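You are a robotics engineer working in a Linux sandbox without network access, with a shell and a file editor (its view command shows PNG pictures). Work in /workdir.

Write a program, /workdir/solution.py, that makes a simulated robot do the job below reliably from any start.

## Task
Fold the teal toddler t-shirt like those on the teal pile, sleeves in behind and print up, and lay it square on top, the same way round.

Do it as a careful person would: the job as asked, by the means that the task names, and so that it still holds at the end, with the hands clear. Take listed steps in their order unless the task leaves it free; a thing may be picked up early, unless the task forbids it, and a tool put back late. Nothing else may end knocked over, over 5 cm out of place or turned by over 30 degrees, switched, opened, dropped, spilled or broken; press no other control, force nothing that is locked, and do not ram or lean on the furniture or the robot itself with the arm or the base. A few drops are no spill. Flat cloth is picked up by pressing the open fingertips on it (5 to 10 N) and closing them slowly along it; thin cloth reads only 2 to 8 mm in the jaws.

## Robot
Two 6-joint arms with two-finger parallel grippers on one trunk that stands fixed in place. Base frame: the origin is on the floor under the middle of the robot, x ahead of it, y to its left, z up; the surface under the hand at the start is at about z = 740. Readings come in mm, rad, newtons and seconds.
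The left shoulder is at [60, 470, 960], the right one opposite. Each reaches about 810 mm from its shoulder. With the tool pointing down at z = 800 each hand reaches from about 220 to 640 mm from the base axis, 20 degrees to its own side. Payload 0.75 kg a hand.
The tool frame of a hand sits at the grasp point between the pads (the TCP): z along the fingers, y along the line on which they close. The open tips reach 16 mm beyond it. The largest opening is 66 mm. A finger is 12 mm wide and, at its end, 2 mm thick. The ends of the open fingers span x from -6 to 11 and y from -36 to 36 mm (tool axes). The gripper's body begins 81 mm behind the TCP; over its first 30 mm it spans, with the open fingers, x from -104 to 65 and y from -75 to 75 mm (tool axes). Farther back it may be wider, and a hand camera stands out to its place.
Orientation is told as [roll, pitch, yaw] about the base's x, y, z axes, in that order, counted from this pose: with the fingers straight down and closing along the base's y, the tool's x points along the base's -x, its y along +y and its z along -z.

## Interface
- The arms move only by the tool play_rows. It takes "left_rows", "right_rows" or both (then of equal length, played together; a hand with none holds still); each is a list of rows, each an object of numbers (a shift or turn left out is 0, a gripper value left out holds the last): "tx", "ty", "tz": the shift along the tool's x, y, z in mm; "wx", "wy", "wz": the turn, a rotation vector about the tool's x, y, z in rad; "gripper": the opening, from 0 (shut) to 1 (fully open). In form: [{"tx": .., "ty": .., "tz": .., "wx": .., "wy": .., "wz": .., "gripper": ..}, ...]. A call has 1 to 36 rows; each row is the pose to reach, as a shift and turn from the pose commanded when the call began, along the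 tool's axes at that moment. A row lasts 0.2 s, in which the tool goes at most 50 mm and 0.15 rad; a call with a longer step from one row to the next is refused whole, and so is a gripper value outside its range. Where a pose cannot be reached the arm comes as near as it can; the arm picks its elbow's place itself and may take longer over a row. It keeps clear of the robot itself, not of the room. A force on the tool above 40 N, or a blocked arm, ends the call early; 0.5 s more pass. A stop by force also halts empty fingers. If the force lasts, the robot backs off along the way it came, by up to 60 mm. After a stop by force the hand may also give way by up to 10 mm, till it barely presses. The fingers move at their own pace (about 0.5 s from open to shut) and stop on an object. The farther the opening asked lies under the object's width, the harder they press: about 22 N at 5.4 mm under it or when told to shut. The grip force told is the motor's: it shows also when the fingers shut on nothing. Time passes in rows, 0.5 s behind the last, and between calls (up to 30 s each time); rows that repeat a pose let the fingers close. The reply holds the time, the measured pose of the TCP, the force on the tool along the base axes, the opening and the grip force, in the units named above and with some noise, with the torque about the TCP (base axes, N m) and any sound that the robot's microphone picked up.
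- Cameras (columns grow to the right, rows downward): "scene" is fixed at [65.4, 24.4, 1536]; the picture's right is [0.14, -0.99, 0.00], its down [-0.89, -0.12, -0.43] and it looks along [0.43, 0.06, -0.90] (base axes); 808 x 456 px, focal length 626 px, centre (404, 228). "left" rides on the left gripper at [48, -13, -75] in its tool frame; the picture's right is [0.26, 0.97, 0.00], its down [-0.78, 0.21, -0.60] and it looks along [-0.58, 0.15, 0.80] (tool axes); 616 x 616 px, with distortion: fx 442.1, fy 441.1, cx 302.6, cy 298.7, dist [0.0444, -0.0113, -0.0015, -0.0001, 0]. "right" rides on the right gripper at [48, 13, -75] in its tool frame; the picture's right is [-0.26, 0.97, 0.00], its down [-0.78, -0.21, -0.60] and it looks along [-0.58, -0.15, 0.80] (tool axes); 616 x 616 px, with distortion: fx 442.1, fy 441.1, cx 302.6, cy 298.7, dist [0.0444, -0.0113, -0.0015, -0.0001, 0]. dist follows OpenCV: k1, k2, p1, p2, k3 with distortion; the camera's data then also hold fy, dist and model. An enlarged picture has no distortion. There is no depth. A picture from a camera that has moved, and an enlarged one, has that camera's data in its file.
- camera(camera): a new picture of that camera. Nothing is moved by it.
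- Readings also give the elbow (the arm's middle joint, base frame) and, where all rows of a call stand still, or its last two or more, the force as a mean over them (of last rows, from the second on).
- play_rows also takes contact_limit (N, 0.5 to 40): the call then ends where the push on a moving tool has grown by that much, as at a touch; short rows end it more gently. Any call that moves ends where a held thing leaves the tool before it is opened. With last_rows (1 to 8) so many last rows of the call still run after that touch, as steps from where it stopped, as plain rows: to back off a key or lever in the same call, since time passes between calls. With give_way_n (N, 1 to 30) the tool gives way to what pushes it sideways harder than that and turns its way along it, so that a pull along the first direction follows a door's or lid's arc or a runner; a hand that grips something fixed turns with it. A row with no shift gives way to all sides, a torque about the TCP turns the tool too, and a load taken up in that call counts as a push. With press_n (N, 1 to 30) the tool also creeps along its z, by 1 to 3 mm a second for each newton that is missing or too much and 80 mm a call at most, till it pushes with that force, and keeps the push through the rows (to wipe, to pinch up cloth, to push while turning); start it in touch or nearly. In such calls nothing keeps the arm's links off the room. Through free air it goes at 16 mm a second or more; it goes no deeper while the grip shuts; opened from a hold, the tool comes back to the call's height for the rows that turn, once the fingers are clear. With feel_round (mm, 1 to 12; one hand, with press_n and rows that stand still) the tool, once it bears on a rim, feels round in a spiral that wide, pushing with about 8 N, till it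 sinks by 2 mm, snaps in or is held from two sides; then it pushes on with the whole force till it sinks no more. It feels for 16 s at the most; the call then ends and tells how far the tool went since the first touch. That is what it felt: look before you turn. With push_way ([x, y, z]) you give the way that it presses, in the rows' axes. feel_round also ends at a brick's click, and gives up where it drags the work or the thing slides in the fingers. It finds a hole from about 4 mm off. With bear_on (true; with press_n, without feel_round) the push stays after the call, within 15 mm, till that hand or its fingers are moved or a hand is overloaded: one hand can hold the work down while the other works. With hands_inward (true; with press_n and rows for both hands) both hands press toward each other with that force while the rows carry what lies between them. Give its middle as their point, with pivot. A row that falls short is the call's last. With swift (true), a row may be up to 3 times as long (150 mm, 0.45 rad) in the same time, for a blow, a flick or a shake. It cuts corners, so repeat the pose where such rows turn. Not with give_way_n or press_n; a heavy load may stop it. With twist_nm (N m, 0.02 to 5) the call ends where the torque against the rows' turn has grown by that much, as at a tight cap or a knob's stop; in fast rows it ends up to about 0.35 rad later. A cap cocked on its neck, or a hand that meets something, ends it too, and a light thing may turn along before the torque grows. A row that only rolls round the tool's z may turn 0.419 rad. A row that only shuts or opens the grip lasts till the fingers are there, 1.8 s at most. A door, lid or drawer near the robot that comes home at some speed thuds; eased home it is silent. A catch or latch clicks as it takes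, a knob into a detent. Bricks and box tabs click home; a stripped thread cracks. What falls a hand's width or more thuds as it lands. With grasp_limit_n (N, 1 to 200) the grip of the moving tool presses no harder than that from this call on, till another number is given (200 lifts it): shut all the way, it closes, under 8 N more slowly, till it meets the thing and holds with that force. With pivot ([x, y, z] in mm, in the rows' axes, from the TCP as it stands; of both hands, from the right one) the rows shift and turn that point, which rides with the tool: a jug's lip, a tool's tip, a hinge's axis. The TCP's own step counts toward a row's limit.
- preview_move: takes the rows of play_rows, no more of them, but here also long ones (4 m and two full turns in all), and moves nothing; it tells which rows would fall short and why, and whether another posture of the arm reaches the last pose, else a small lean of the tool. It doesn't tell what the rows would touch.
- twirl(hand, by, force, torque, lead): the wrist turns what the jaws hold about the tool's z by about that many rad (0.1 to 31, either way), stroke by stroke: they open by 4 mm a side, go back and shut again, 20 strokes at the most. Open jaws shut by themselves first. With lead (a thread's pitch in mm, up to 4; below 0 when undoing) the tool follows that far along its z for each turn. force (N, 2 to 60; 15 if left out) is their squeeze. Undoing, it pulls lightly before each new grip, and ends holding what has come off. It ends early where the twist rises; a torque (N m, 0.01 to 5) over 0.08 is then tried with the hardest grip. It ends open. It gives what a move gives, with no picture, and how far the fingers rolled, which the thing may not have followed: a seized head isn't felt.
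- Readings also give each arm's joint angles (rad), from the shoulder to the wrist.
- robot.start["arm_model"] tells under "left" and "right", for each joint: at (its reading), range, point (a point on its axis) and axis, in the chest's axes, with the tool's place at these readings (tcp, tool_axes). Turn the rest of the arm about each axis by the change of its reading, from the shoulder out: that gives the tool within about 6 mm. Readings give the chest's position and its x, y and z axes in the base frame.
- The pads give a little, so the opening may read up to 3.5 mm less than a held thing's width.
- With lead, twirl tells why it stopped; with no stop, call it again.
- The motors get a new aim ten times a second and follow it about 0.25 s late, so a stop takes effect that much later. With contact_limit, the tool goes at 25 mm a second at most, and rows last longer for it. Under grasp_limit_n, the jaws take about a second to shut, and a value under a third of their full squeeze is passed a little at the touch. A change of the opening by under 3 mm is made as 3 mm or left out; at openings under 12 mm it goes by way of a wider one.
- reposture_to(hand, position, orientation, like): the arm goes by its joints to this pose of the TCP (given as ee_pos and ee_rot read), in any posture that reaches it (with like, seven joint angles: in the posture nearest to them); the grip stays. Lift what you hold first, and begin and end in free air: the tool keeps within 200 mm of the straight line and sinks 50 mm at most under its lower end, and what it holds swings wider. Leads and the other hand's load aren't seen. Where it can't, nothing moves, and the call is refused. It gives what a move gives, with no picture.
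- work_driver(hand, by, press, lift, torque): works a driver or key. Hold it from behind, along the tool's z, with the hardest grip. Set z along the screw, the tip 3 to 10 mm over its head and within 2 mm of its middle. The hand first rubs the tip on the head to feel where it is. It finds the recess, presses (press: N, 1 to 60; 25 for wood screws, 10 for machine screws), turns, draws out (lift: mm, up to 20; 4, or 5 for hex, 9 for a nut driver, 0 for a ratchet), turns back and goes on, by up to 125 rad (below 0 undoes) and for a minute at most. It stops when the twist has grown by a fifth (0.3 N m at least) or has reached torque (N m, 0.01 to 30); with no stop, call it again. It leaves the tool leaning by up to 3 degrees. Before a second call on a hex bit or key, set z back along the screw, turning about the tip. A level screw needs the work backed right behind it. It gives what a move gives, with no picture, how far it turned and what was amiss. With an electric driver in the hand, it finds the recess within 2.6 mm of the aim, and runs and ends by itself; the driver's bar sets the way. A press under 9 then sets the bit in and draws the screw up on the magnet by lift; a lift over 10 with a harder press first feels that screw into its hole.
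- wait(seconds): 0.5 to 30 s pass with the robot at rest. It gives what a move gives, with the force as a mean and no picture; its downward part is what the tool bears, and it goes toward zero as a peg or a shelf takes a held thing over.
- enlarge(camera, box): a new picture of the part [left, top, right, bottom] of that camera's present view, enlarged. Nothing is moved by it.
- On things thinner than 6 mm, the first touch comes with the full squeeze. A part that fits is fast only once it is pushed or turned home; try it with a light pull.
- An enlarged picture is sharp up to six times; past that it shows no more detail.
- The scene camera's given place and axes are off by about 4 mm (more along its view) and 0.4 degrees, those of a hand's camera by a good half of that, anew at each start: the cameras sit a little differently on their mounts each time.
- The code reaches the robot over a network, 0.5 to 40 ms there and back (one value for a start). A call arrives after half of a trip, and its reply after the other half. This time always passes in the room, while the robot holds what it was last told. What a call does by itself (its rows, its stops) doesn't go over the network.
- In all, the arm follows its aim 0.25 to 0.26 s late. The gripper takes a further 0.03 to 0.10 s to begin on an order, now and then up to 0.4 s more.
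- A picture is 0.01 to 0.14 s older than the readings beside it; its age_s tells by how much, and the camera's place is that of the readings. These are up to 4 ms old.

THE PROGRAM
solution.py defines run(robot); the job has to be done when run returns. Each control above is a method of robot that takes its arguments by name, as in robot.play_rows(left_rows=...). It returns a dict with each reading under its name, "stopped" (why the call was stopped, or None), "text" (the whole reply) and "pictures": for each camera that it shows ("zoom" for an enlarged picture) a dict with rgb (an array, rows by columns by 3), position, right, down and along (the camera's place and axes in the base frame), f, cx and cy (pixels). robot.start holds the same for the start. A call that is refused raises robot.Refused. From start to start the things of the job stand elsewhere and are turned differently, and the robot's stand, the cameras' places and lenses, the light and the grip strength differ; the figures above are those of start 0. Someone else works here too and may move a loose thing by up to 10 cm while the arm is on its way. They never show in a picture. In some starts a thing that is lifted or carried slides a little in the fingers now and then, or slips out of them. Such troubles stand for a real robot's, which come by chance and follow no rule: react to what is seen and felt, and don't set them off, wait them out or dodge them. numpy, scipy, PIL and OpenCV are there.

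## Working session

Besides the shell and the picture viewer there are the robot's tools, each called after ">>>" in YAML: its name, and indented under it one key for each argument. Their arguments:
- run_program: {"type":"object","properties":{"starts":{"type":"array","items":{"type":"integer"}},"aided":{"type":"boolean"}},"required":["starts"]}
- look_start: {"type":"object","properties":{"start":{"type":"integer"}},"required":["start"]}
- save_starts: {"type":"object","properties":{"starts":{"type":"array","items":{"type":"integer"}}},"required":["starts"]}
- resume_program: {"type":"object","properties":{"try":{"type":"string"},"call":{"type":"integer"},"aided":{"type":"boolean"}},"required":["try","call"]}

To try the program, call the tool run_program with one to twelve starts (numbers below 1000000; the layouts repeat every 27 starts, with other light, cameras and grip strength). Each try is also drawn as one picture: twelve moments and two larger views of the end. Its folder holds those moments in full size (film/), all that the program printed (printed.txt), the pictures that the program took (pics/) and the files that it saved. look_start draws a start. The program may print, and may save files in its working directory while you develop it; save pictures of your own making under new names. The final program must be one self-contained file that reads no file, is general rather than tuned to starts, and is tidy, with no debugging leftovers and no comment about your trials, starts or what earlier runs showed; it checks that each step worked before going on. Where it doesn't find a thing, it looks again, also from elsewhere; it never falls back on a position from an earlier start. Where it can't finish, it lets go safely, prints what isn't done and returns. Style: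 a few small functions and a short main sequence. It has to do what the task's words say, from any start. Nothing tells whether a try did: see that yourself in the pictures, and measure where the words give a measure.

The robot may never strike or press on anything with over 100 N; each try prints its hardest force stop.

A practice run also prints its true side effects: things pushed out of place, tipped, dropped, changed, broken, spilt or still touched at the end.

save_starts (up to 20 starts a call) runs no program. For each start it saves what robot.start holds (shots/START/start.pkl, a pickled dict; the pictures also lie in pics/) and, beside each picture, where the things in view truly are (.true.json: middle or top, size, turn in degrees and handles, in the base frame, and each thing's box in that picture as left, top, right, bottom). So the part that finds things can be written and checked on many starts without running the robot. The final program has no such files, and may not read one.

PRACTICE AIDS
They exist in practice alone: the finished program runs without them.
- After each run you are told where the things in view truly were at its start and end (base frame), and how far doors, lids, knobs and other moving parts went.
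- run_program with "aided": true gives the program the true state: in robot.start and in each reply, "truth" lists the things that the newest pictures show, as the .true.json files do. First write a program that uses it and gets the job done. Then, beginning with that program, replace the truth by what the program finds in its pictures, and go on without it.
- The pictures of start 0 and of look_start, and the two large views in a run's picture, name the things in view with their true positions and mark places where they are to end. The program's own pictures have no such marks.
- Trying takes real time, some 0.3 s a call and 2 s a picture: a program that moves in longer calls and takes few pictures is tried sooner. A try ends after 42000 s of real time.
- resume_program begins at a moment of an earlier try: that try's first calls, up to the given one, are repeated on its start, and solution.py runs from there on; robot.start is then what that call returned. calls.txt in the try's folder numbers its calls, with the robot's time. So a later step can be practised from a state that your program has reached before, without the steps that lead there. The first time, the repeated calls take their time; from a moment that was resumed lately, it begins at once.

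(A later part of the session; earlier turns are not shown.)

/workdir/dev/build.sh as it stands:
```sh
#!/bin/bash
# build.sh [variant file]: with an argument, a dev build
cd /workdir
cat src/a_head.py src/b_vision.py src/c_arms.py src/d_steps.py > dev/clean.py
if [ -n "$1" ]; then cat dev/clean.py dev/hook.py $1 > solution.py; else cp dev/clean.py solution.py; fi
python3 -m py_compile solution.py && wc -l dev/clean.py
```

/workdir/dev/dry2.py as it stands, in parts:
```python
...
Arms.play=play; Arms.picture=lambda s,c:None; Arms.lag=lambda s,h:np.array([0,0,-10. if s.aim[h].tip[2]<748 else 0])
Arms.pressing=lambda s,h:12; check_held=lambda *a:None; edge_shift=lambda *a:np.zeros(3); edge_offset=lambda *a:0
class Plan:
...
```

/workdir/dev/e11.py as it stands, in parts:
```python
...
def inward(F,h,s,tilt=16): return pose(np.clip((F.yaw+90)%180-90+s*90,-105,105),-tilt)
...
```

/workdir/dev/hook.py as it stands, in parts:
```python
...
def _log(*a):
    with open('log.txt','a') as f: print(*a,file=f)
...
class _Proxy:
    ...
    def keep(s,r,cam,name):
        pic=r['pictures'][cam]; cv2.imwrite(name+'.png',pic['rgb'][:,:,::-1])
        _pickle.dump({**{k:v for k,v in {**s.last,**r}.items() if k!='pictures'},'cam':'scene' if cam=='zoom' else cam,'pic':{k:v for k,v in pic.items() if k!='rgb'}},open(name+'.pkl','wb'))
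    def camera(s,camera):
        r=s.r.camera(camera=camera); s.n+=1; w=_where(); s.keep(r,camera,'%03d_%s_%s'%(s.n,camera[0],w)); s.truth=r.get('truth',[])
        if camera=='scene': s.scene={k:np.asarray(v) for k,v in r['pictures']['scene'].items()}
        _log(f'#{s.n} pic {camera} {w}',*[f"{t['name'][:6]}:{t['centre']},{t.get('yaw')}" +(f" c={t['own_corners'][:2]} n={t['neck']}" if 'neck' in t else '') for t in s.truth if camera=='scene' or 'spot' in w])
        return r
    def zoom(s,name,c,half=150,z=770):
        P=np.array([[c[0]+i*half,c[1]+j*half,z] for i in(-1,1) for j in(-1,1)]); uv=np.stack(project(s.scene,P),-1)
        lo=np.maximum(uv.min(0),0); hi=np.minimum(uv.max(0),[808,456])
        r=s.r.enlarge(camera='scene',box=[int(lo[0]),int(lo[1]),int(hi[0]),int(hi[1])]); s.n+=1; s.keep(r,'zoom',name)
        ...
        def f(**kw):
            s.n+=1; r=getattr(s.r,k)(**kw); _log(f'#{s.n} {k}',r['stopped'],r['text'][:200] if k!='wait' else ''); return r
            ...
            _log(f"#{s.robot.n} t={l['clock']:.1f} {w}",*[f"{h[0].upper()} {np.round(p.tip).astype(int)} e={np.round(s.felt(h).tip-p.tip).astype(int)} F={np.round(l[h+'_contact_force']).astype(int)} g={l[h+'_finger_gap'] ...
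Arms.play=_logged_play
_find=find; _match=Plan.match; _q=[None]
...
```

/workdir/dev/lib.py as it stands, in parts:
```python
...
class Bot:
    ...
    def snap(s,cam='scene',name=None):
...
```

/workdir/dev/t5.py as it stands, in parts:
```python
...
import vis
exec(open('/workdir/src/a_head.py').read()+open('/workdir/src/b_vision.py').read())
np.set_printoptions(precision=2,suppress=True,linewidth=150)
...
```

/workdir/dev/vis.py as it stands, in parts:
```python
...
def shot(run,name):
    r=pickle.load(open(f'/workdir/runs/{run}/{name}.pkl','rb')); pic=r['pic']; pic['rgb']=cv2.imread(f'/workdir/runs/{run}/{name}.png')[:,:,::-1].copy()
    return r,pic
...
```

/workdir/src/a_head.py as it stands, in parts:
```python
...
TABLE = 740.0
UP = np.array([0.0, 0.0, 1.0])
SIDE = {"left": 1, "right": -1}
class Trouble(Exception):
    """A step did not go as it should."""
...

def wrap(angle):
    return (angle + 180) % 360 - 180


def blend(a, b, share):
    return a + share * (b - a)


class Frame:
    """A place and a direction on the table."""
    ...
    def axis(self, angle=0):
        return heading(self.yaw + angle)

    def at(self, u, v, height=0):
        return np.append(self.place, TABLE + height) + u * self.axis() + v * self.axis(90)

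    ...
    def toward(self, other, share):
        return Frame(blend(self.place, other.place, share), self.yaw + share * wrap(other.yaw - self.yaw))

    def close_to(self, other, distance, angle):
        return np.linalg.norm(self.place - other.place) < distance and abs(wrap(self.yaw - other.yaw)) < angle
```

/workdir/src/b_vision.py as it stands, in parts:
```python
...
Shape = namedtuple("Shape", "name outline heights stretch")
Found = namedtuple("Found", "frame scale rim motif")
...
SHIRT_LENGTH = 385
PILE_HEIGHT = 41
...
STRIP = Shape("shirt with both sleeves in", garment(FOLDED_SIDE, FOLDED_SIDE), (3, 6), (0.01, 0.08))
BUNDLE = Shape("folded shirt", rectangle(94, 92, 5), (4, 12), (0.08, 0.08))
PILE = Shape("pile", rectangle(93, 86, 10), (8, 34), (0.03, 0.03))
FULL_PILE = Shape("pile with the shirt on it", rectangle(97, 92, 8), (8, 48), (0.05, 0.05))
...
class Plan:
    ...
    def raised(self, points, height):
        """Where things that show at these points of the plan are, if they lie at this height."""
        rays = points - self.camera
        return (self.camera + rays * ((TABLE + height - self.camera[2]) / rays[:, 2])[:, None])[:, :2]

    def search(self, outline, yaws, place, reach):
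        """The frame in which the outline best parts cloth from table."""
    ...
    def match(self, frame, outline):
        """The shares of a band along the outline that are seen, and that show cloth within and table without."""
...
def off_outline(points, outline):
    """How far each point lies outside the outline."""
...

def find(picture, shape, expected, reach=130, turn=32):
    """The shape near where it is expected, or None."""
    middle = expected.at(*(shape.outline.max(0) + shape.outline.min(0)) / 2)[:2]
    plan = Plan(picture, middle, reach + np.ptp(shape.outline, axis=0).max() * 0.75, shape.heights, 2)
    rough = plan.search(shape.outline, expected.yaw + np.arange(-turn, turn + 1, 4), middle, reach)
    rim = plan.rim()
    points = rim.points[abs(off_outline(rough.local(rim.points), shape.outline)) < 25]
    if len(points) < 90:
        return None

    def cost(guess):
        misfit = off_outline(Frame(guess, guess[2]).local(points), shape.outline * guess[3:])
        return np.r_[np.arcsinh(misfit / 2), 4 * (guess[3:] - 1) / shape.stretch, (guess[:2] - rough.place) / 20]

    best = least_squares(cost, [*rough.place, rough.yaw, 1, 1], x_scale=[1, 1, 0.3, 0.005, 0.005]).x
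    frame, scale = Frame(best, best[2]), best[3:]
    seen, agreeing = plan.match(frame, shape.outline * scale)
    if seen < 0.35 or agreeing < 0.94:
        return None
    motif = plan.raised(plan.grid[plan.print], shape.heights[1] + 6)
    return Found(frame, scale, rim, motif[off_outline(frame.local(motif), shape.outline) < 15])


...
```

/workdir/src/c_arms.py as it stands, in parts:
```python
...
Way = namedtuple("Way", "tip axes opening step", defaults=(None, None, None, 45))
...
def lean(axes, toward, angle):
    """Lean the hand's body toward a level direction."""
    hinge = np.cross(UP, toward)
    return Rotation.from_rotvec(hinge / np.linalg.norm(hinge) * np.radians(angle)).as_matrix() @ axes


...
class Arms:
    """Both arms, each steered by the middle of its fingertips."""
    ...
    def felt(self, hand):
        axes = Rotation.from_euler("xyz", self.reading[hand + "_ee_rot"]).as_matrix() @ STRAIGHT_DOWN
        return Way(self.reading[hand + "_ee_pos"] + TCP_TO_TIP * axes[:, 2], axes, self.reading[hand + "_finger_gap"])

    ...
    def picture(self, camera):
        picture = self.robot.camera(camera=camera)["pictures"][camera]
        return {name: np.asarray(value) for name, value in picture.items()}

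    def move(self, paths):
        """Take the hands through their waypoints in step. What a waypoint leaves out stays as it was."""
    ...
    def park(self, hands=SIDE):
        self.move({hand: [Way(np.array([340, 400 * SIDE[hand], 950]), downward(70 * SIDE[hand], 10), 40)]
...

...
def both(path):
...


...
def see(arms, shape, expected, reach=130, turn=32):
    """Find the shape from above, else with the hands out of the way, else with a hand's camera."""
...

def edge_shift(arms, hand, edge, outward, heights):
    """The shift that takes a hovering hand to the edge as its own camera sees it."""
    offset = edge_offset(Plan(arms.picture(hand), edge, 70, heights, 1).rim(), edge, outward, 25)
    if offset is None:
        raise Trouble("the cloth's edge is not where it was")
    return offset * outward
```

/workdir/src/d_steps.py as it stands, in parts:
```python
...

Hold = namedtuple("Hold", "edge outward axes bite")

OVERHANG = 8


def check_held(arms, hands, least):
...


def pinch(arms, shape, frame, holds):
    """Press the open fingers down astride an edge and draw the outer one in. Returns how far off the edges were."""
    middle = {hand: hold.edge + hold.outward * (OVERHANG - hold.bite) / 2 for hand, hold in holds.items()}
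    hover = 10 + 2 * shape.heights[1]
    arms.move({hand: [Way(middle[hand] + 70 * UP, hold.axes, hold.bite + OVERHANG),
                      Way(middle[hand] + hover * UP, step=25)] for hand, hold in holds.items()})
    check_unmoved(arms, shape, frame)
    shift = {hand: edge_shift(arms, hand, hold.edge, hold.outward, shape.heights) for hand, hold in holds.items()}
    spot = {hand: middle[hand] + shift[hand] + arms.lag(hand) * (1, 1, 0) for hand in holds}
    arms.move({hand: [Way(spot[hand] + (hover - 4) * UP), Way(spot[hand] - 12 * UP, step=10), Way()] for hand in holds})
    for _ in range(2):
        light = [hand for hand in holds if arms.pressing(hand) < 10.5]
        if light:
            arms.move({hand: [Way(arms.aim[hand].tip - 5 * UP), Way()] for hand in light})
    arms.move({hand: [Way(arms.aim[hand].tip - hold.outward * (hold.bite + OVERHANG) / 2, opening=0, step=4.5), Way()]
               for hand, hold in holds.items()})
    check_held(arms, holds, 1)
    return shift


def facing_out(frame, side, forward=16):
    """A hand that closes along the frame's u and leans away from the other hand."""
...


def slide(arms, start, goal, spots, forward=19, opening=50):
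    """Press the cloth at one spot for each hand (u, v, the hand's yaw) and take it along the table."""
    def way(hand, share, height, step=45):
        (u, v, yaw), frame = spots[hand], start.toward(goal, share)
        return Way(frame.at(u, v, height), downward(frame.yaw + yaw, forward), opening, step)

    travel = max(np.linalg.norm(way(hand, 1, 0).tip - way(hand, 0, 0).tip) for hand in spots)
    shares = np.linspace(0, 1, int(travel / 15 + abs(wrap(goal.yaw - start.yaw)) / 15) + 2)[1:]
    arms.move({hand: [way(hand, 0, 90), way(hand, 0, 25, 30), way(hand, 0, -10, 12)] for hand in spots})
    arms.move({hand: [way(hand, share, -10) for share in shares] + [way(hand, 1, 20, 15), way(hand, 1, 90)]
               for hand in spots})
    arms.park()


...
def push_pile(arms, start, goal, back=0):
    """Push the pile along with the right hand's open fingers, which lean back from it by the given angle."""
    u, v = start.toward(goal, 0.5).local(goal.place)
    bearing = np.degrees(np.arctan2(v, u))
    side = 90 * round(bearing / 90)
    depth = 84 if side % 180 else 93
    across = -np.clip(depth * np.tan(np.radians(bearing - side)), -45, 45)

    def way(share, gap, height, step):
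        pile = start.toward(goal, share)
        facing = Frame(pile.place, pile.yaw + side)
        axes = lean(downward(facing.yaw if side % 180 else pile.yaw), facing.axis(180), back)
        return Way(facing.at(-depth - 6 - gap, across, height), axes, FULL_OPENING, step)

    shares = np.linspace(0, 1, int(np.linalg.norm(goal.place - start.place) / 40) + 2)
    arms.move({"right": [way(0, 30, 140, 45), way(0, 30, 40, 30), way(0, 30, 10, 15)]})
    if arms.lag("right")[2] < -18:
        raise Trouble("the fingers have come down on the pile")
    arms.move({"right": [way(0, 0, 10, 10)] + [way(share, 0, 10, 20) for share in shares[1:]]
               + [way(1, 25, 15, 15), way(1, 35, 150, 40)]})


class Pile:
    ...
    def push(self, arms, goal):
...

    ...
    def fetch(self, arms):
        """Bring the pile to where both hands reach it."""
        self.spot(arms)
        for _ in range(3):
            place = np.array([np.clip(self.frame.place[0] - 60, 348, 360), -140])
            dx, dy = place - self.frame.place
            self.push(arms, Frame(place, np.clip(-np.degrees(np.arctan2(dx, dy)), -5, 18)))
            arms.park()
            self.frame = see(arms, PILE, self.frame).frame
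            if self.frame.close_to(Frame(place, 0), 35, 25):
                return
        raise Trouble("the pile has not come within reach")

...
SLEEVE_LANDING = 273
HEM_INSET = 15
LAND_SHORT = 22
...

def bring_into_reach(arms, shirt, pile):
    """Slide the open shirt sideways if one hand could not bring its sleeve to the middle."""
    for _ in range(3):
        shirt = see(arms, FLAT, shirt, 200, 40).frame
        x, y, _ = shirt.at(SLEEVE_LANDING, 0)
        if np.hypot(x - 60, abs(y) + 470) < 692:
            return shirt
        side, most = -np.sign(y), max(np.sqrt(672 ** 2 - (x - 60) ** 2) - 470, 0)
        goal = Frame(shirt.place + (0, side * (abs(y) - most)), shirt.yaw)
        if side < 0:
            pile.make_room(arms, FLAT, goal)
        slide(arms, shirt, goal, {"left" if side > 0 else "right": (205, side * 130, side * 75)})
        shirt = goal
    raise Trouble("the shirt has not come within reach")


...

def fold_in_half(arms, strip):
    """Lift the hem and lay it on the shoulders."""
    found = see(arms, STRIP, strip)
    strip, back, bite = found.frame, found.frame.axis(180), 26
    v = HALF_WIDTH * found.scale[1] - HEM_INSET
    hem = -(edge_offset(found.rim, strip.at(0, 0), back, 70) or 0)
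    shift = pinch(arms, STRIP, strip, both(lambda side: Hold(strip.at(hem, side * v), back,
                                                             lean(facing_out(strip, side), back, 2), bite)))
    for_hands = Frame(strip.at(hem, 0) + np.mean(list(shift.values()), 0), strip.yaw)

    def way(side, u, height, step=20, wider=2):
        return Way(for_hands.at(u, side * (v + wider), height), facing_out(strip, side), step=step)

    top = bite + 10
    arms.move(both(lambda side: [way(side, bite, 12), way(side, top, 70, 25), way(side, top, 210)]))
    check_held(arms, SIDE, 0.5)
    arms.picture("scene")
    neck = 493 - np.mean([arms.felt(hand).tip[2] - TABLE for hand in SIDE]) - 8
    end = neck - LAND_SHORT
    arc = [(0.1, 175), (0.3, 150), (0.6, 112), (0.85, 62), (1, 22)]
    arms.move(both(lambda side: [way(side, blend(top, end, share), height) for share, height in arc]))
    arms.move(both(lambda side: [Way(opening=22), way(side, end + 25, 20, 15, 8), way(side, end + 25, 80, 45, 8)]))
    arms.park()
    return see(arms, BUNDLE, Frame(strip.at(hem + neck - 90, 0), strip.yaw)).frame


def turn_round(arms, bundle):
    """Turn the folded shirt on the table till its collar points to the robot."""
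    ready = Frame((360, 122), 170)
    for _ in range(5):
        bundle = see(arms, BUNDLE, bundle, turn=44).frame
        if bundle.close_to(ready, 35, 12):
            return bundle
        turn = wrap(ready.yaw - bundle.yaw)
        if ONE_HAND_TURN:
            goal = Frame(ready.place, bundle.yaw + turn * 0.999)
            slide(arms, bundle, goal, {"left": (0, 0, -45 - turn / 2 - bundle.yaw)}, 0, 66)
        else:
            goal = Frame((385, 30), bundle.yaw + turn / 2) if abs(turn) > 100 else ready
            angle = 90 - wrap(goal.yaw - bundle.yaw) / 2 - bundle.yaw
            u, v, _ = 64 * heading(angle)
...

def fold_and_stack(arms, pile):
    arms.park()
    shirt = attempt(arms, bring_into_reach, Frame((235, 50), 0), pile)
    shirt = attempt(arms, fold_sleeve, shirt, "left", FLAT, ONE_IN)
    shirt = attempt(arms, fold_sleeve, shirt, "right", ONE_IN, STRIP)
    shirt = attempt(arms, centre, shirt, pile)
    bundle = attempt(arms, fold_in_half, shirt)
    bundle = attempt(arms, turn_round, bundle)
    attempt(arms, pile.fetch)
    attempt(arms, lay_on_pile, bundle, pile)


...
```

View /workdir/runs/026_start63/film.png

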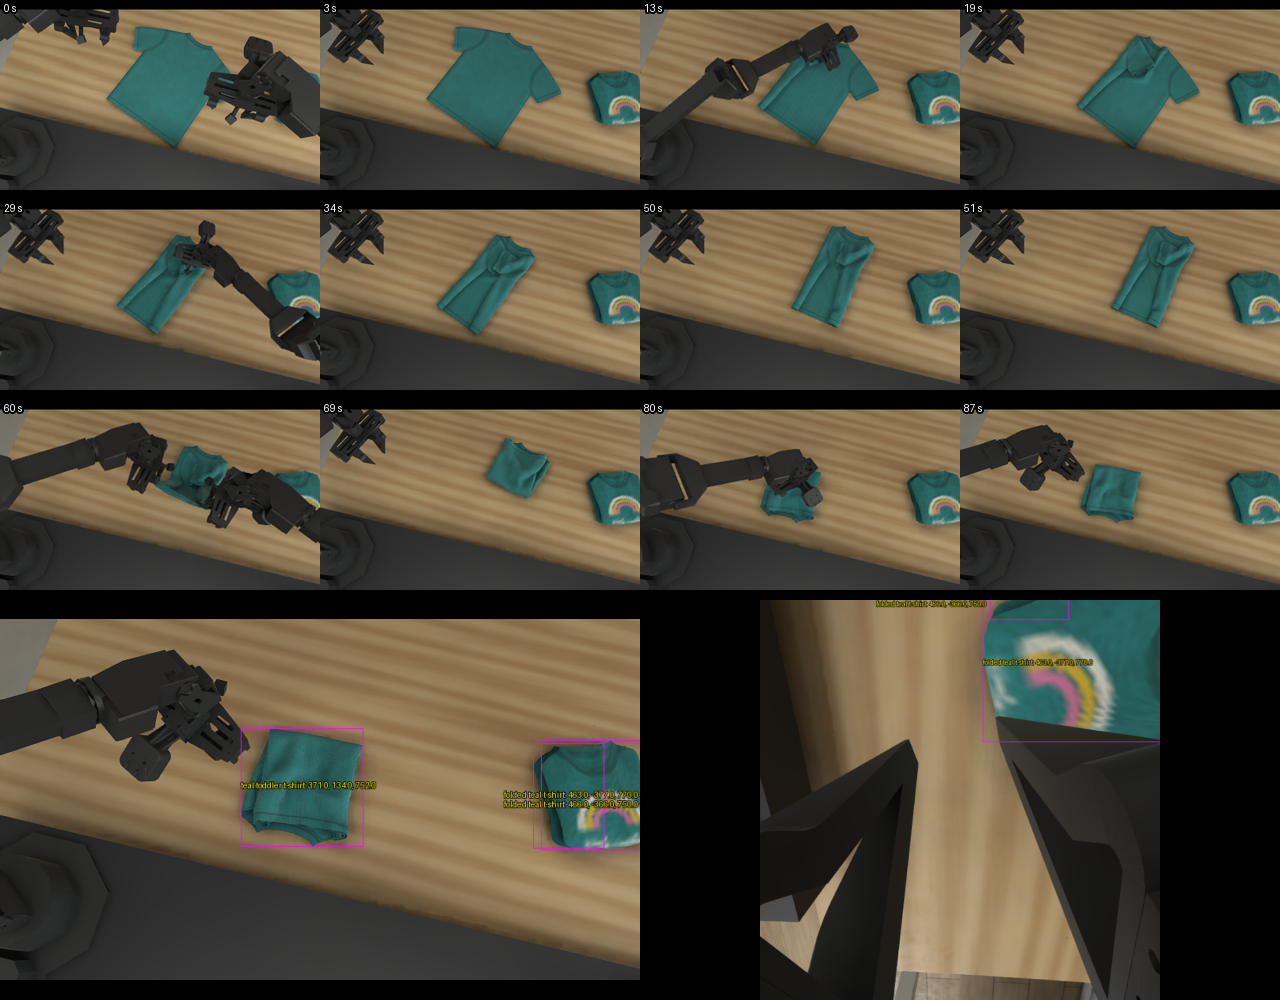

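```bash
cd /workdir; grep -n "with the shirt" runs/026_start64/log.txt | cut -c1-200; cp src/d_steps.py dev/d_steps_M.py
python3 - <<'EOF'
import re
p='/workdir/src/b_vision.py'
a=open('/workdir/src/a_head.py').read()+'\0'+open(p).read()
old=a[a.index('def find(picture'):]
new='''def fit(points, shape, rough):
    """The frame and the stretch with which the shape's outline runs through the points."""
    def cost(guess):
        misfit = off_outline(Frame(guess, guess[2]).local(points), shape.outline * guess[3:])
        return np.r_[np.arcsinh(misfit / 2), 4 * (guess[3:] - 1) / shape.stretch, (guess[:2] - rough.place) / 20]

    best = least_squares(cost, [*rough.place, rough.yaw, 1, 1], x_scale=[1, 1, 0.3, 0.005, 0.005]).x
    return Frame(best, best[2]), best[3:]


def find(picture, shape, expected, reach=130, turn=32):
    """The shape near where it is expected, or None."""
    middle = expected.at(*(shape.outline.max(0) + shape.outline.min(0)) / 2)[:2]
    plan = Plan(picture, middle, reach + np.ptp(shape.outline, axis=0).max() * 0.75, shape.heights, 2)
    rough = plan.search(shape.outline, expected.yaw + np.arange(-turn, turn + 1, 4), middle, reach)
    rim = plan.rim()
    points = rim.points[abs(off_outline(rough.local(rim.points), shape.outline)) < 25]
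    if len(points) < 90:
        return None
    frame, scale = fit(points, shape, rough)
    seen, agreeing = plan.match(frame, shape.outline * scale)
    if seen < 0.35 or agreeing < 0.94:
        return None
    motif = plan.raised(plan.grid[plan.print], shape.heights[1] + 6)
    return Found(frame, scale, rim, motif[off_outline(frame.local(motif), shape.outline) < 15])


def find_collar(picture, expected):
    """The collar end of the narrowed shirt while its hem is in the air, or None."""
    rim = Plan(picture, expected.place, 150, SHOULDERS.heights, 2).rim()
    local = expected.local(rim.points)
    points = rim.points[(local[:, 0] > -80) & (abs(off_outline(local, SHOULDERS.outline)) < 28)]
    if len(points) < 80 or np.ptp(expected.local(points), axis=0)[1] < 130:
        return None
    return fit(points, SHOULDERS, expected)[0]


def edge_offset(rim, point, outward, half_span, most=25):
    """How far beyond the point the cloth's edge with this outward direction runs, or None if it isn't seen."""
    along, across = Frame(point, np.degrees(np.arctan2(outward[1], outward[0]))).local(rim.points).T
    fits = (rim.normals @ outward[:2] > 0.75) & (abs(across) < half_span) & (abs(along) < most)
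    return np.median(along[fits]) if fits.sum() >= 6 else None


'''
a=a.replace(old,new).replace('BUNDLE = Shape','SHOULDERS = Shape("collar end", STRIP.outline - (SHIRT_LENGTH, 0), (3, 6), (0.01, 0.03))\nBUNDLE = Shape')
h,v=a.split('\0'); open('/workdir/src/a_head.py','w').write(h); open(p,'w').write(v)

p='/workdir/src/c_arms.py'; c=open(p).read()
c=c[:c.index('def edge_shift')]; open(p,'w').write(c)

p='/workdir/src/d_steps.py'; d=open(p).read()
d=d.replace('''Hold = namedtuple("Hold", "edge outward axes bite")
''','''Hold = namedtuple("Hold", "edge outward axes bite flank", defaults=(None,))
Grasp = namedtuple("Grasp", "frame half_span errors")
''')
d=d.replace('''def pinch(arms''','''def edge_shift(rim, hold):
    """The shift that takes a hold onto the cloth's edge, and as far from the side edge as its flank says."""
    shift = np.zeros(3)
    if hold.flank is not None:
        aside = hold.flank / np.linalg.norm(hold.flank)
        shift += aside * (edge_offset(rim, hold.edge + hold.flank - 20 * hold.outward, aside, 14) or 0)
    offset = edge_offset(rim, hold.edge + shift, hold.outward, 25 if hold.flank is None else 10)
    if offset is None:
        raise Trouble("the cloth's edge is not where it was")
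    return shift + offset * hold.outward


def pinch(arms''')
d=d.replace('''    shift = {hand: edge_shift(arms, hand, hold.edge, hold.outward, shape.heights) for hand, hold in holds.items()}
''','''    shift = {hand: edge_shift(Plan(arms.picture(hand), hold.edge, 70, shape.heights, 1).rim(), hold)
             for hand, hold in holds.items()}
''')
d=d.replace('''def slide(arms''','''def take_near_end(arms, shape, found, inset, bite):
    """Pinch both corners of the end where the shape's u begins. Pressing makes the hands creep inward."""
    frame, back = found.frame, found.frame.axis(180)
    u, v = shape.outline.min(0) * found.scale * (1, -1)
    inset -= CREEP
    holds = both(lambda side: Hold(frame.at(u, side * (v - inset)), back, lean(facing_out(frame, side), back, 2), bite,
                                   inset * frame.axis(90 * side)))
    holds = {hand: hold._replace(edge=hold.edge + edge_shift(found.rim, hold)) for hand, hold in holds.items()}
    errors = pinch(arms, shape, frame, holds)
    left, right = (hold.edge - bite * back for hold in holds.values())
    return Grasp(Frame((left + right) / 2, frame.yaw), np.linalg.norm(left - right) / 2 - CREEP + TAUT, errors)


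def carry(arms, grasp, frame, path, step=20):
    """Take the held end through these (u, height) of the frame."""
    arms.move({hand: [Way(frame.at(u, side * grasp.half_span, height) + grasp.errors[hand], facing_out(frame, side),
                          step=step) for u, height in path] for hand, side in SIDE.items()})


def release(arms, frame, rise):
    """Open the fingers and draw them off the end that they held."""
    def path(hand):
        clear = arms.aim[hand].tip + 26 * frame.axis() + 5 * frame.axis(90 * SIDE[hand]) + rise * UP
        return [Way(opening=arms.felt(hand).opening + 18), Way(clear, step=13), Way(clear + 60 * UP)]

    arms.move({hand: path(hand) for hand in SIDE})
    arms.park()


def slide(arms''')
d=d.replace('OVERHANG = 8\n','OVERHANG = 8\nCREEP, TAUT = 6, 3\n')
d=d[:d.index('def fold_in_half')]+'''def fold_in_half(arms, strip):
    """Lift the hem, which draws the collar end within reach, and lay it on the shoulders."""
    found = see(arms, STRIP, strip)
    grasp = take_near_end(arms, STRIP, found, 15, 26)
    back = 258 - grasp.frame.place[0]
    carry(arms, grasp, grasp.frame, [(0, 12), (10, 70), (0, 140), (back, 210)], 25)
    check_held(arms, SIDE, 0.5)
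    height = np.mean([arms.felt(hand).tip[2] - TABLE for hand in SIDE])
    collar = Frame(grasp.frame.at(back + 460 - height, 0), grasp.frame.yaw)
    collar = find_collar(arms.picture("scene"), collar) or collar
    start = collar.local(grasp.frame.at(back, 0))[0]
    arc = [(0.1, 175), (0.3, 150), (0.6, 112), (0.85, 62), (1, 22)]
    carry(arms, grasp, collar, [(blend(start, -LAND_SHORT, share), height) for share, height in arc])
    release(arms, collar, HEM_RISE)
    return see(arms, BUNDLE, Frame(collar.at(-90, 0), collar.yaw)).frame


def turn_round(arms, bundle):
    """Turn the folded shirt on the table till its collar points to the robot."""
    ready = Frame((372, 128), 186)
    for _ in range(4):
        bundle = see(arms, BUNDLE, bundle, turn=44).frame
        if bundle.close_to(ready, 30, 12):
            return bundle
        slide(arms, bundle, ready, {"left": (0, 0, 5 - wrap(ready.yaw - bundle.yaw) / 2 - bundle.yaw)}, 0, 66)
        bundle = ready
    raise Trouble("the shirt has not turned round")


def lay_on_pile(arms, bundle, pile):
    """Lift the shirt by its shoulders and hem and lay it on the pile from its fold onward, which turns its print up."""
    target = see(arms, PILE, pile.frame).frame
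    found = see(arms, BUNDLE, Frame(bundle.place, wrap(bundle.yaw + 180)))
    grasp = take_near_end(arms, BUNDLE, found, OPEN_INSET, OPEN_BITE)
    hanging = grasp.frame.local(found.frame.at(BUNDLE.outline[:, 0].max() * found.scale[0], 0))[0]
    clear = hanging + PILE_HEIGHT + 40
    carry(arms, grasp, grasp.frame, [(0, 15), (15, 0.45 * hanging), (40, 0.8 * hanging), (40, clear)])
    check_held(arms, SIDE, 0.5)
    end = (hanging - OPEN_BITE) / 2
    first = end - hanging - LAY_DRAG
    carry(arms, grasp, target, [(first, clear)] * 3, 15)
    arc = [(first, hanging - 6), (end - LAY_DRAG - 22, 22), (end, 14)]
    carry(arms, grasp, target, [(u, PILE_HEIGHT + height) for u, height in arc], 15)
    pile.frame, pile.shape = target, FULL_PILE
    release(arms, target, OPEN_RISE)
    find(arms.picture("scene"), FULL_PILE, target)


'''+d[d.index('def fold_and_stack'):]
d=d.replace(d[d.index('HEM_INSET = 15'):d.index('\n\n\ndef bring_into')],'''LAND_SHORT, HEM_RISE = 47, 0
OPEN_INSET, OPEN_BITE, OPEN_RISE, LAY_DRAG = 22, 32, 2, 8''')
d=d.replace('348, 360), -140])','348, 356), -128])')
open(p,'w').write(d)

p='/workdir/dev/hook.py'; h=open(p).read()
h=h.replace("Arms.play=_logged_play","""    if w.split('.')[0] in SNAP and w.split('.')[-1] in('carry','release') or w.split('.')[0] in SNAP and w.endswith('pinch') and list(plan[-1].values())[0].opening==0:
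        s.robot.snap(w)
Arms.play=_logged_play
SNAP=('fold_in_half','lay_on_pile')
_fc=find_collar
def find_collar(p,e):
    r=_fc(p,e); _log('   collar',r and (e.local(r.place).round(),round(wrap(r.yaw-e.yaw),1))); return r""")
h=h.replace("    def zoom(s","""    def snap(s,w):
        for cam in('scene','left','right'):
            r=s.r.camera(camera=cam); s.n+=1; s.keep(r,cam,'%03d_%s_snap.%s'%(s.n,cam[0],w))
            if cam=='scene': _log(f'#{s.n} snap',*[f"c={t['own_corners'][:2]} n={t['neck']}" for t in r.get('truth',[]) if 'neck' in t])
    def zoom(s""")
open(p,'w').write(h)
EOF
cat > dev/v1.py <<'EOF'
def VARIANT(n):
    k=n%27
    return dict(LAND_SHORT=[47,55][k%2],HEM_RISE=[0,12][k//2%2],OPEN_BITE=[34,27,34][k//4%3],OPEN_RISE=[2,12,12][k//4%3])
EOF
sed -i 's/edge_shift=lambda \*a:np.zeros(3); edge_offset=lambda \*a:0/edge_offset=lambda *a:0; find_collar=lambda *a:None/' dev/dry2.py
dev/build.sh dev/v1.py; python3 dev/dry2.py
```

```text
104:   find pile with the shirt on it [0.99 0.93] exp [ 366. -139.] 24 -> None
107:   find pile with the shirt on it [0.68 0.93] exp [ 366. -139.] 24 -> None
110:   find pile with the shirt on it None exp [ 430. -400.] 0 -> None
113:   find pile with the shirt on it None exp [ 430. -540.] 0 -> None
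116:   find pile with the shirt on it [0.4 1. ] exp [ 430. -260.] 0 -> [ 344. -136.] 20.4 size [189. 184.]
119:   find pile with the shirt on it [0.75 0.93] exp [ 344. -136.] 20 -> None
122:   find pile with the shirt on it None exp [ 330. -400.] 0 -> None
125:   find pile with the shirt on it None exp [ 520. -400.] 0 -> None
126:TROUBLE put_back.spot.spot_pile the pile with the shirt on it is not to be seen
130:   find pile with the shirt on it [0.64 0.92] exp [ 366. -139.] 24 -> None
133:   find pile with the shirt on it None exp [ 430. -400.] 0 -> None
136:   find pile with the shirt on it None exp [ 430. -540.] 0 -> None
139:   find pile with the shirt on it [0.36 1.  ] exp [ 430. -260.] 0 -> [ 343. -135.] 20.2 size [187. 184.]
142:   find pile with the shirt on it [0.72 0.93] exp [ 343. -135.] 20 -> None
145:   find pile with the shirt on it None exp [ 330. -400.] 0 -> None
148:   find pile with the shirt on it None exp [ 520. -400.] 0 -> None
149:TROUBLE put_back.spot.spot_pile the pile with the shirt on it is not to be seen
153:   find pile with the shirt on it [0.7  0.93] exp [ 366. -139.] 24 -> None
156:   find pile with the shirt on it None exp [ 430. -400.] 0 -> None
159:   find pile with the shirt on it None exp [ 430. -540.] 0 -> None
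162:   find pile with the shirt on it [0.38 1.  ] exp [ 430. -260.] 0 -> [ 343. -135.] 20.2 size [188. 184.]
165:   find pile with the shirt on it [0.76 0.93] exp [ 343. -135.] 20 -> None
168:   find pile with the shirt on it None exp [ 330. -400.] 0 -> None
171:   find pile with the shirt on it None exp [ 520. -400.] 0 -> None
172:TROUBLE put_back.spot.spot_pile the pile with the shirt on it is not to be seen
689 dev/clean.py
0 141 {'left q5min': (13.2, '38lay_on_pile.take_near_end.pinch'), 'left plate': (10.6, '38lay_on_pile.take_near_end.pinch')}
1 143 {'left q5min': (13.2, '38lay_on_pile.take_near_end.pinch'), 'left plate': (10.6, '38lay_on_pile.take_near_end.pinch')}
2 136 {'left q5min': (13.2, '35lay_on_pile.take_near_end.pinch'), 'left plate': (10.6, '35lay_on_pile.take_near_end.pinch')}
3 141 {'left q5min': (13.2, '35lay_on_pile.take_near_end.pinch'), 'left plate': (10.6, '35lay_on_pile.take_near_end.pinch'), 'right plate': (5.3, '44put_back.push.push_pile')}
4 136 {'left q5min': (13.2, '35lay_on_pile.take_near_end.pinch'), 'left plate': (10.6, '35lay_on_pile.take_near_end.pinch')}
5 138 {'left q5min': (13.2, '35lay_on_pile.take_near_end.pinch'), 'left plate': (10.6, '35lay_on_pile.take_near_end.pinch')}
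6 138 {'left q5min': (13.2, '35lay_on_pile.take_near_end.pinch'), 'left plate': (10.6, '35lay_on_pile.take_near_end.pinch')}
7 148 {'left q5min': (13.2, '40lay_on_pile.take_near_end.pinch'), 'left plate': (10.6, '40lay_on_pile.take_near_end.pinch')}
8 134 {'left q5min': (13.2, '35lay_on_pile.take_near_end.pinch'), 'left plate': (10.6, '35lay_on_pile.take_near_end.pinch'), 'left table': (14.6, '17centre.slide'), 'right plate': (14.7, '19fold_in_half.take_near_end.pinch')}
9 138 {'left q5min': (13.2, '35lay_on_pile.take_near_end.pinch'), 'left plate': (10.6, '35lay_on_pile.take_near_end.pinch'), 'left table': (14.6, '17centre.slide'), 'right plate': (14.7, '19fold_in_half.take_near_end.pinch')}
10 140 {'left q5min': (13.2, '37lay_on_pile.take_near_end.pinch'), 'left plate': (10.6, '37lay_on_pile.take_near_end.pinch')}
11 145 {'left q5min': (13.2, '38lay_on_pile.take_near_end.pinch'), 'left plate': (10.6, '38lay_on_pile.take_near_end.pinch')}
12 133 {'left q5min': (13.2, '34lay_on_pile.take_near_end.pinch'), 'left plate': (10.6, '34lay_on_pile.take_near_end.pinch'), 'right table': (14.6, '17centre.slide')}
13 136 {'left q5min': (13.2, '35lay_on_pile.take_near_end.pinch'), 'left plate': (10.6, '35lay_on_pile.take_near_end.pinch')}
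20 146 {'left q5min': (13.2, '38lay_on_pile.take_near_end.pinch'), 'left plate': (10.6, '38lay_on_pile.take_near_end.pinch'), 'right plate': (14.0, '46put_back.push.push_pile')}
21 145 {'left q5min': (13.2, '40lay_on_pile.take_near_end.pinch'), 'left plate': (10.6, '40lay_on_pile.take_near_end.pinch'), 'right plate': (-1.7, '36fetch.push.push_pile'), 'right table': (6.2, '7bring_into_reach.slide')}
22 136 {'left q5min': (13.2, '34lay_on_pile.take_near_end.pinch'), 'left plate': (10.6, '34lay_on_pile.take_near_end.pinch'), 'right table': (14.6, '17centre.slide')}
23 150 {'left q5min': (13.2, '41lay_on_pile.take_near_end.pinch'), 'left plate': (10.6, '41lay_on_pile.take_near_end.pinch'), 'left table': (14.6, '23centre.slide'), 'right plate': (14.7, '25fold_in_half.take_near_end.pinch')}/workdir/dev/dry2.py:22: RuntimeWarning: invalid value encountered in arccos
  s.aim.update(ways); [S.c.note(h+' lean',-np.degrees(np.arccos(-a.axes[2,2]))+40,f'{S.n}{w}') for h,a in ways.items()]; S.c.row({h:(a.tip,a.axes) for h,a in s.aim.items()},f'{S.n}{w}')
```

```bash
cd /workdir; sed -i 's/ready = Frame((372, 128), 186)/ready = Frame((392, 128), 183)/' src/d_steps.py; dev/build.sh dev/v1.py; python3 dev/dry2.py 2>/dev/null | cut -c1-220 | head -8; sed -n 1,30p dev/vis.py; cat > dev/t6.py <<'EOF'
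import sys; sys.path.insert(0,'/workdir/dev')
from vis import shot
import glob,os,pickle
exec(open('/workdir/dev/clean.py').read())
def P(run,pat,k):
    n=sorted(os.path.basename(f)[:-4] for f in glob.glob(f'/workdir/runs/{run}/{pat}.pkl'))[k]
    r,p=shot(run,n); return [t for t in r['truth'] if 'neck' in t][0],{k:np.asarray(v) for k,v in p.items()}
for s in range(56,68):
    run=f'026_start{s}'
    t,p=P(run,'*_s_fold_in_half.see',0); f=find(p,STRIP,Frame((285,0),0)).frame
    c0=find_collar(p,Frame(f.at(385,0),f.yaw))
    t1,p1=P(run,'*_s_fold_in_half',0); e=Frame(f.at(295,0),f.yaw); c=find_collar(p1,e)
    print(s,'flat',c0 and (f.local(c0.place).round(),round(c0.yaw-f.yaw,1),c0.local(t['neck']).round()),'raised',c and (e.local(c.place).round(),round(c.yaw-f.yaw,1),c.local(t1['neck']).round()))
EOF
python3 dev/t6.py
```

```text
689 dev/clean.py
0 141 {}
1 143 {}
2 137 {}
3 141 {'right plate': (5.3, '44put_back.push.push_pile')}
4 136 {}
5 138 {}
6 138 {}
7 148 {'left plate': (14.7, '25fold_in_half.take_near_end.pinch')}
import numpy as np, cv2, json
def load(path):
    pic=json.load(open(path[:-4]+'.json'))
    for k in('position','right','down','along'): pic[k]=np.array(pic[k],float)
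    pic['rgb']=cv2.imread(path)[:,:,::-1].copy()
    return pic
def project(pic,P):
    d=np.asarray(P,float)-pic['position']
    z=np.maximum(d@pic['along'],1e-3); x=d@pic['right']/z; y=d@pic['down']/z
    if 'dist' in pic:
        k1,k2,p1,p2,k3=pic['dist']; r=np.minimum(x*x+y*y,2.5); s=1+k1*r+k2*r*r+k3*r**3
        x,y=x*s+2*p1*x*y+p2*(r+2*x*x),y*s+p1*(r+2*y*y)+2*p2*x*y
    return np.stack([pic['cx']+pic['f']*x,pic['cy']+pic.get('fy',pic['f'])*y],-1)
def top(pic,z=742,x=(720,140),y=(450,-680),res=1):
    X,Y=np.meshgrid(np.arange(x[0],x[1],-res),np.arange(y[0],y[1],-res),indexing='ij')
    uv=project(pic,np.stack([X,Y,np.full(X.shape,z)],-1)).astype(np.float32)-0.5
    return cv2.remap(pic['rgb'],uv[...,0],uv[...,1],cv2.INTER_CUBIC)
def local(pic,o,yaw,z=742,u=(450,-50),v=(260,-260),res=1,grid=True):
    U,V=np.meshgrid(np.arange(u[0],u[1],-res),np.arange(v[0],v[1],-res),indexing='ij')
    c,s=np.cos(yaw),np.sin(yaw)
    uv=project(pic,np.stack([o[0]+c*U-s*V,o[1]+s*U+c*V,np.full(U.shape,z)],-1)).astype(np.float32)-0.5
    im=cv2.remap(pic['rgb'],uv[...,0],uv[...,1],cv2.INTER_CUBIC)
    if grid:
        for a in range(-500,500,50):
            r=int((u[0]-a)/res); q=int((v[0]-a)/res)
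            cv2.line(im,(0,r),(8,r),(255,255,0),1); cv2.putText(im,str(a),(10,r+4),0,0.35,(255,255,0))
            cv2.line(im,(q,0),(q,8),(255,255,0),1); cv2.putText(im,str(a),(q-10,20),0,0.35,(255,255,0))
        for a in(-90,0,90):
            q=int((v[0]-a)/res); im[::4,q]=(255,0,255)
    return im
56 flat (array([370.,  -1.]), -2.4, array([2., 4.])) raised (array([-15.,  -3.]), 0.9, array([1., 4.]))
57 flat (array([371.,  -1.]), -1.4, array([ 9., -0.])) raised (array([-25.,  -3.]), -2.2, array([ 8., -0.]))
58 flat (array([374.,  -3.]), -2.8, array([-0.,  4.])) raised (array([-7.,  1.]), 0.8, array([-0.,  3.]))
59 flat (array([367.,  -5.]), -4.5, array([6., 5.])) raised (array([-11., -10.]), -1.8, array([4., 4.]))
60 flat (array([374.,   1.]), -0.0, array([ 3., -3.])) raised (array([-9.,  1.]), -1.2, array([ 2., -3.]))
61 flat (array([372.,  -1.]), 0.4, array([ 1., -6.])) raised (array([-11.,  -5.]), 2.4, array([ 0., -4.]))
62 flat (array([378.,  -3.]), -1.5, array([-4., -7.])) raised (array([-18.,   4.]), 0.1, array([-4., -4.]))
63 flat (array([367.,  -5.]), -2.0, array([ 5., -6.])) raised (array([-16., -10.]), 1.3, array([ 3., -6.]))
64 flat (array([377.,  -5.]), -2.2, array([-6.,  3.])) raised (array([-22.,   7.]), 1.7, array([-5.,  4.]))
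65 flat (array([373.,  -1.]), -0.8, array([ 7., -0.])) raised (array([-7., -2.]), 0.4, array([7., 0.]))
66 flat None raised None
67 flat (array([371.,  -2.]), -2.4, array([ 9., -5.])) raised (array([-11.,  -7.]), -1.6, array([ 8., -6.]))
```

```bash
cd /workdir; python3 - <<'EOF'
p='/workdir/src/d_steps.py'; d=open(p).read()
old=d[d.index("    collar = Frame(grasp.frame.at(back + 460"):d.index("    arc = [(0.1, 175)")]
d=d.replace(old,'''    expected = Frame(grasp.frame.at(back + 443 - height, 0), grasp.frame.yaw)
    collar = (find_collar(arms.picture("scene"), expected) or expected).place
    collar = Frame(collar, bearing(collar - grasp.frame.at(back, 0)[:2]))
    start = collar.local(grasp.frame.at(back, 0))[0]
''')
d=d.replace('''    u, v = start.toward(goal, 0.5).local(goal.place)
    bearing = np.degrees(np.arctan2(v, u))
    side = 90 * round(bearing / 90)''','''    course = bearing(start.toward(goal, 0.5).local(goal.place))
    side = 90 * round(course / 90)''').replace('np.radians(bearing - side)','np.radians(course - side)')
d=d.replace('''            dx, dy = place - self.frame.place
            self.push(arms, Frame(place, np.clip(-np.degrees(np.arctan2(dx, dy)), -5, 18)))''','''            self.push(arms, Frame(place, np.clip(wrap(bearing(place - self.frame.place) - 90), -5, 18)))''')
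open(p,'w').write(d)
p='/workdir/src/a_head.py'; d=open(p).read()
d=d.replace('''def wrap(angle):''','''def bearing(direction):
    return np.degrees(np.arctan2(direction[1], direction[0]))


def wrap(angle):''')
open(p,'w').write(d)
import os
for p in('/workdir/src/b_vision.py','/workdir/src/a_head.py'):
    d=open(p).read(); d=d.replace('Frame(point, np.degrees(np.arctan2(outward[1], outward[0])))','Frame(point, bearing(outward))'); open(p,'w').write(d)
EOF
sed -i 's/\[47,55\]/[34,43]/' dev/v1.py; dev/build.sh dev/v1.py; python3 dev/dry2.py 2>/dev/null | cut -c1-220 | head -14
```

```text
692 dev/clean.py
0 141 {}
1 143 {}
2 136 {}
3 141 {'right plate': (5.3, '44put_back.push.push_pile')}
4 131 {}
5 137 {}
6 138 {}
7 148 {'left plate': (14.7, '25fold_in_half.take_near_end.pinch')}
8 135 {'left table': (14.6, '17centre.slide'), 'right plate': (14.7, '19fold_in_half.take_near_end.pinch')}
9 138 {'left table': (14.6, '17centre.slide'), 'right plate': (14.7, '19fold_in_half.take_near_end.pinch')}
10 139 {'left plate': (14.7, '22fold_in_half.take_near_end.pinch')}
11 140 {}
12 133 {'left plate': (14.7, '19fold_in_half.take_near_end.pinch'), 'right table': (14.6, '17centre.slide')}
13 136 {}
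```

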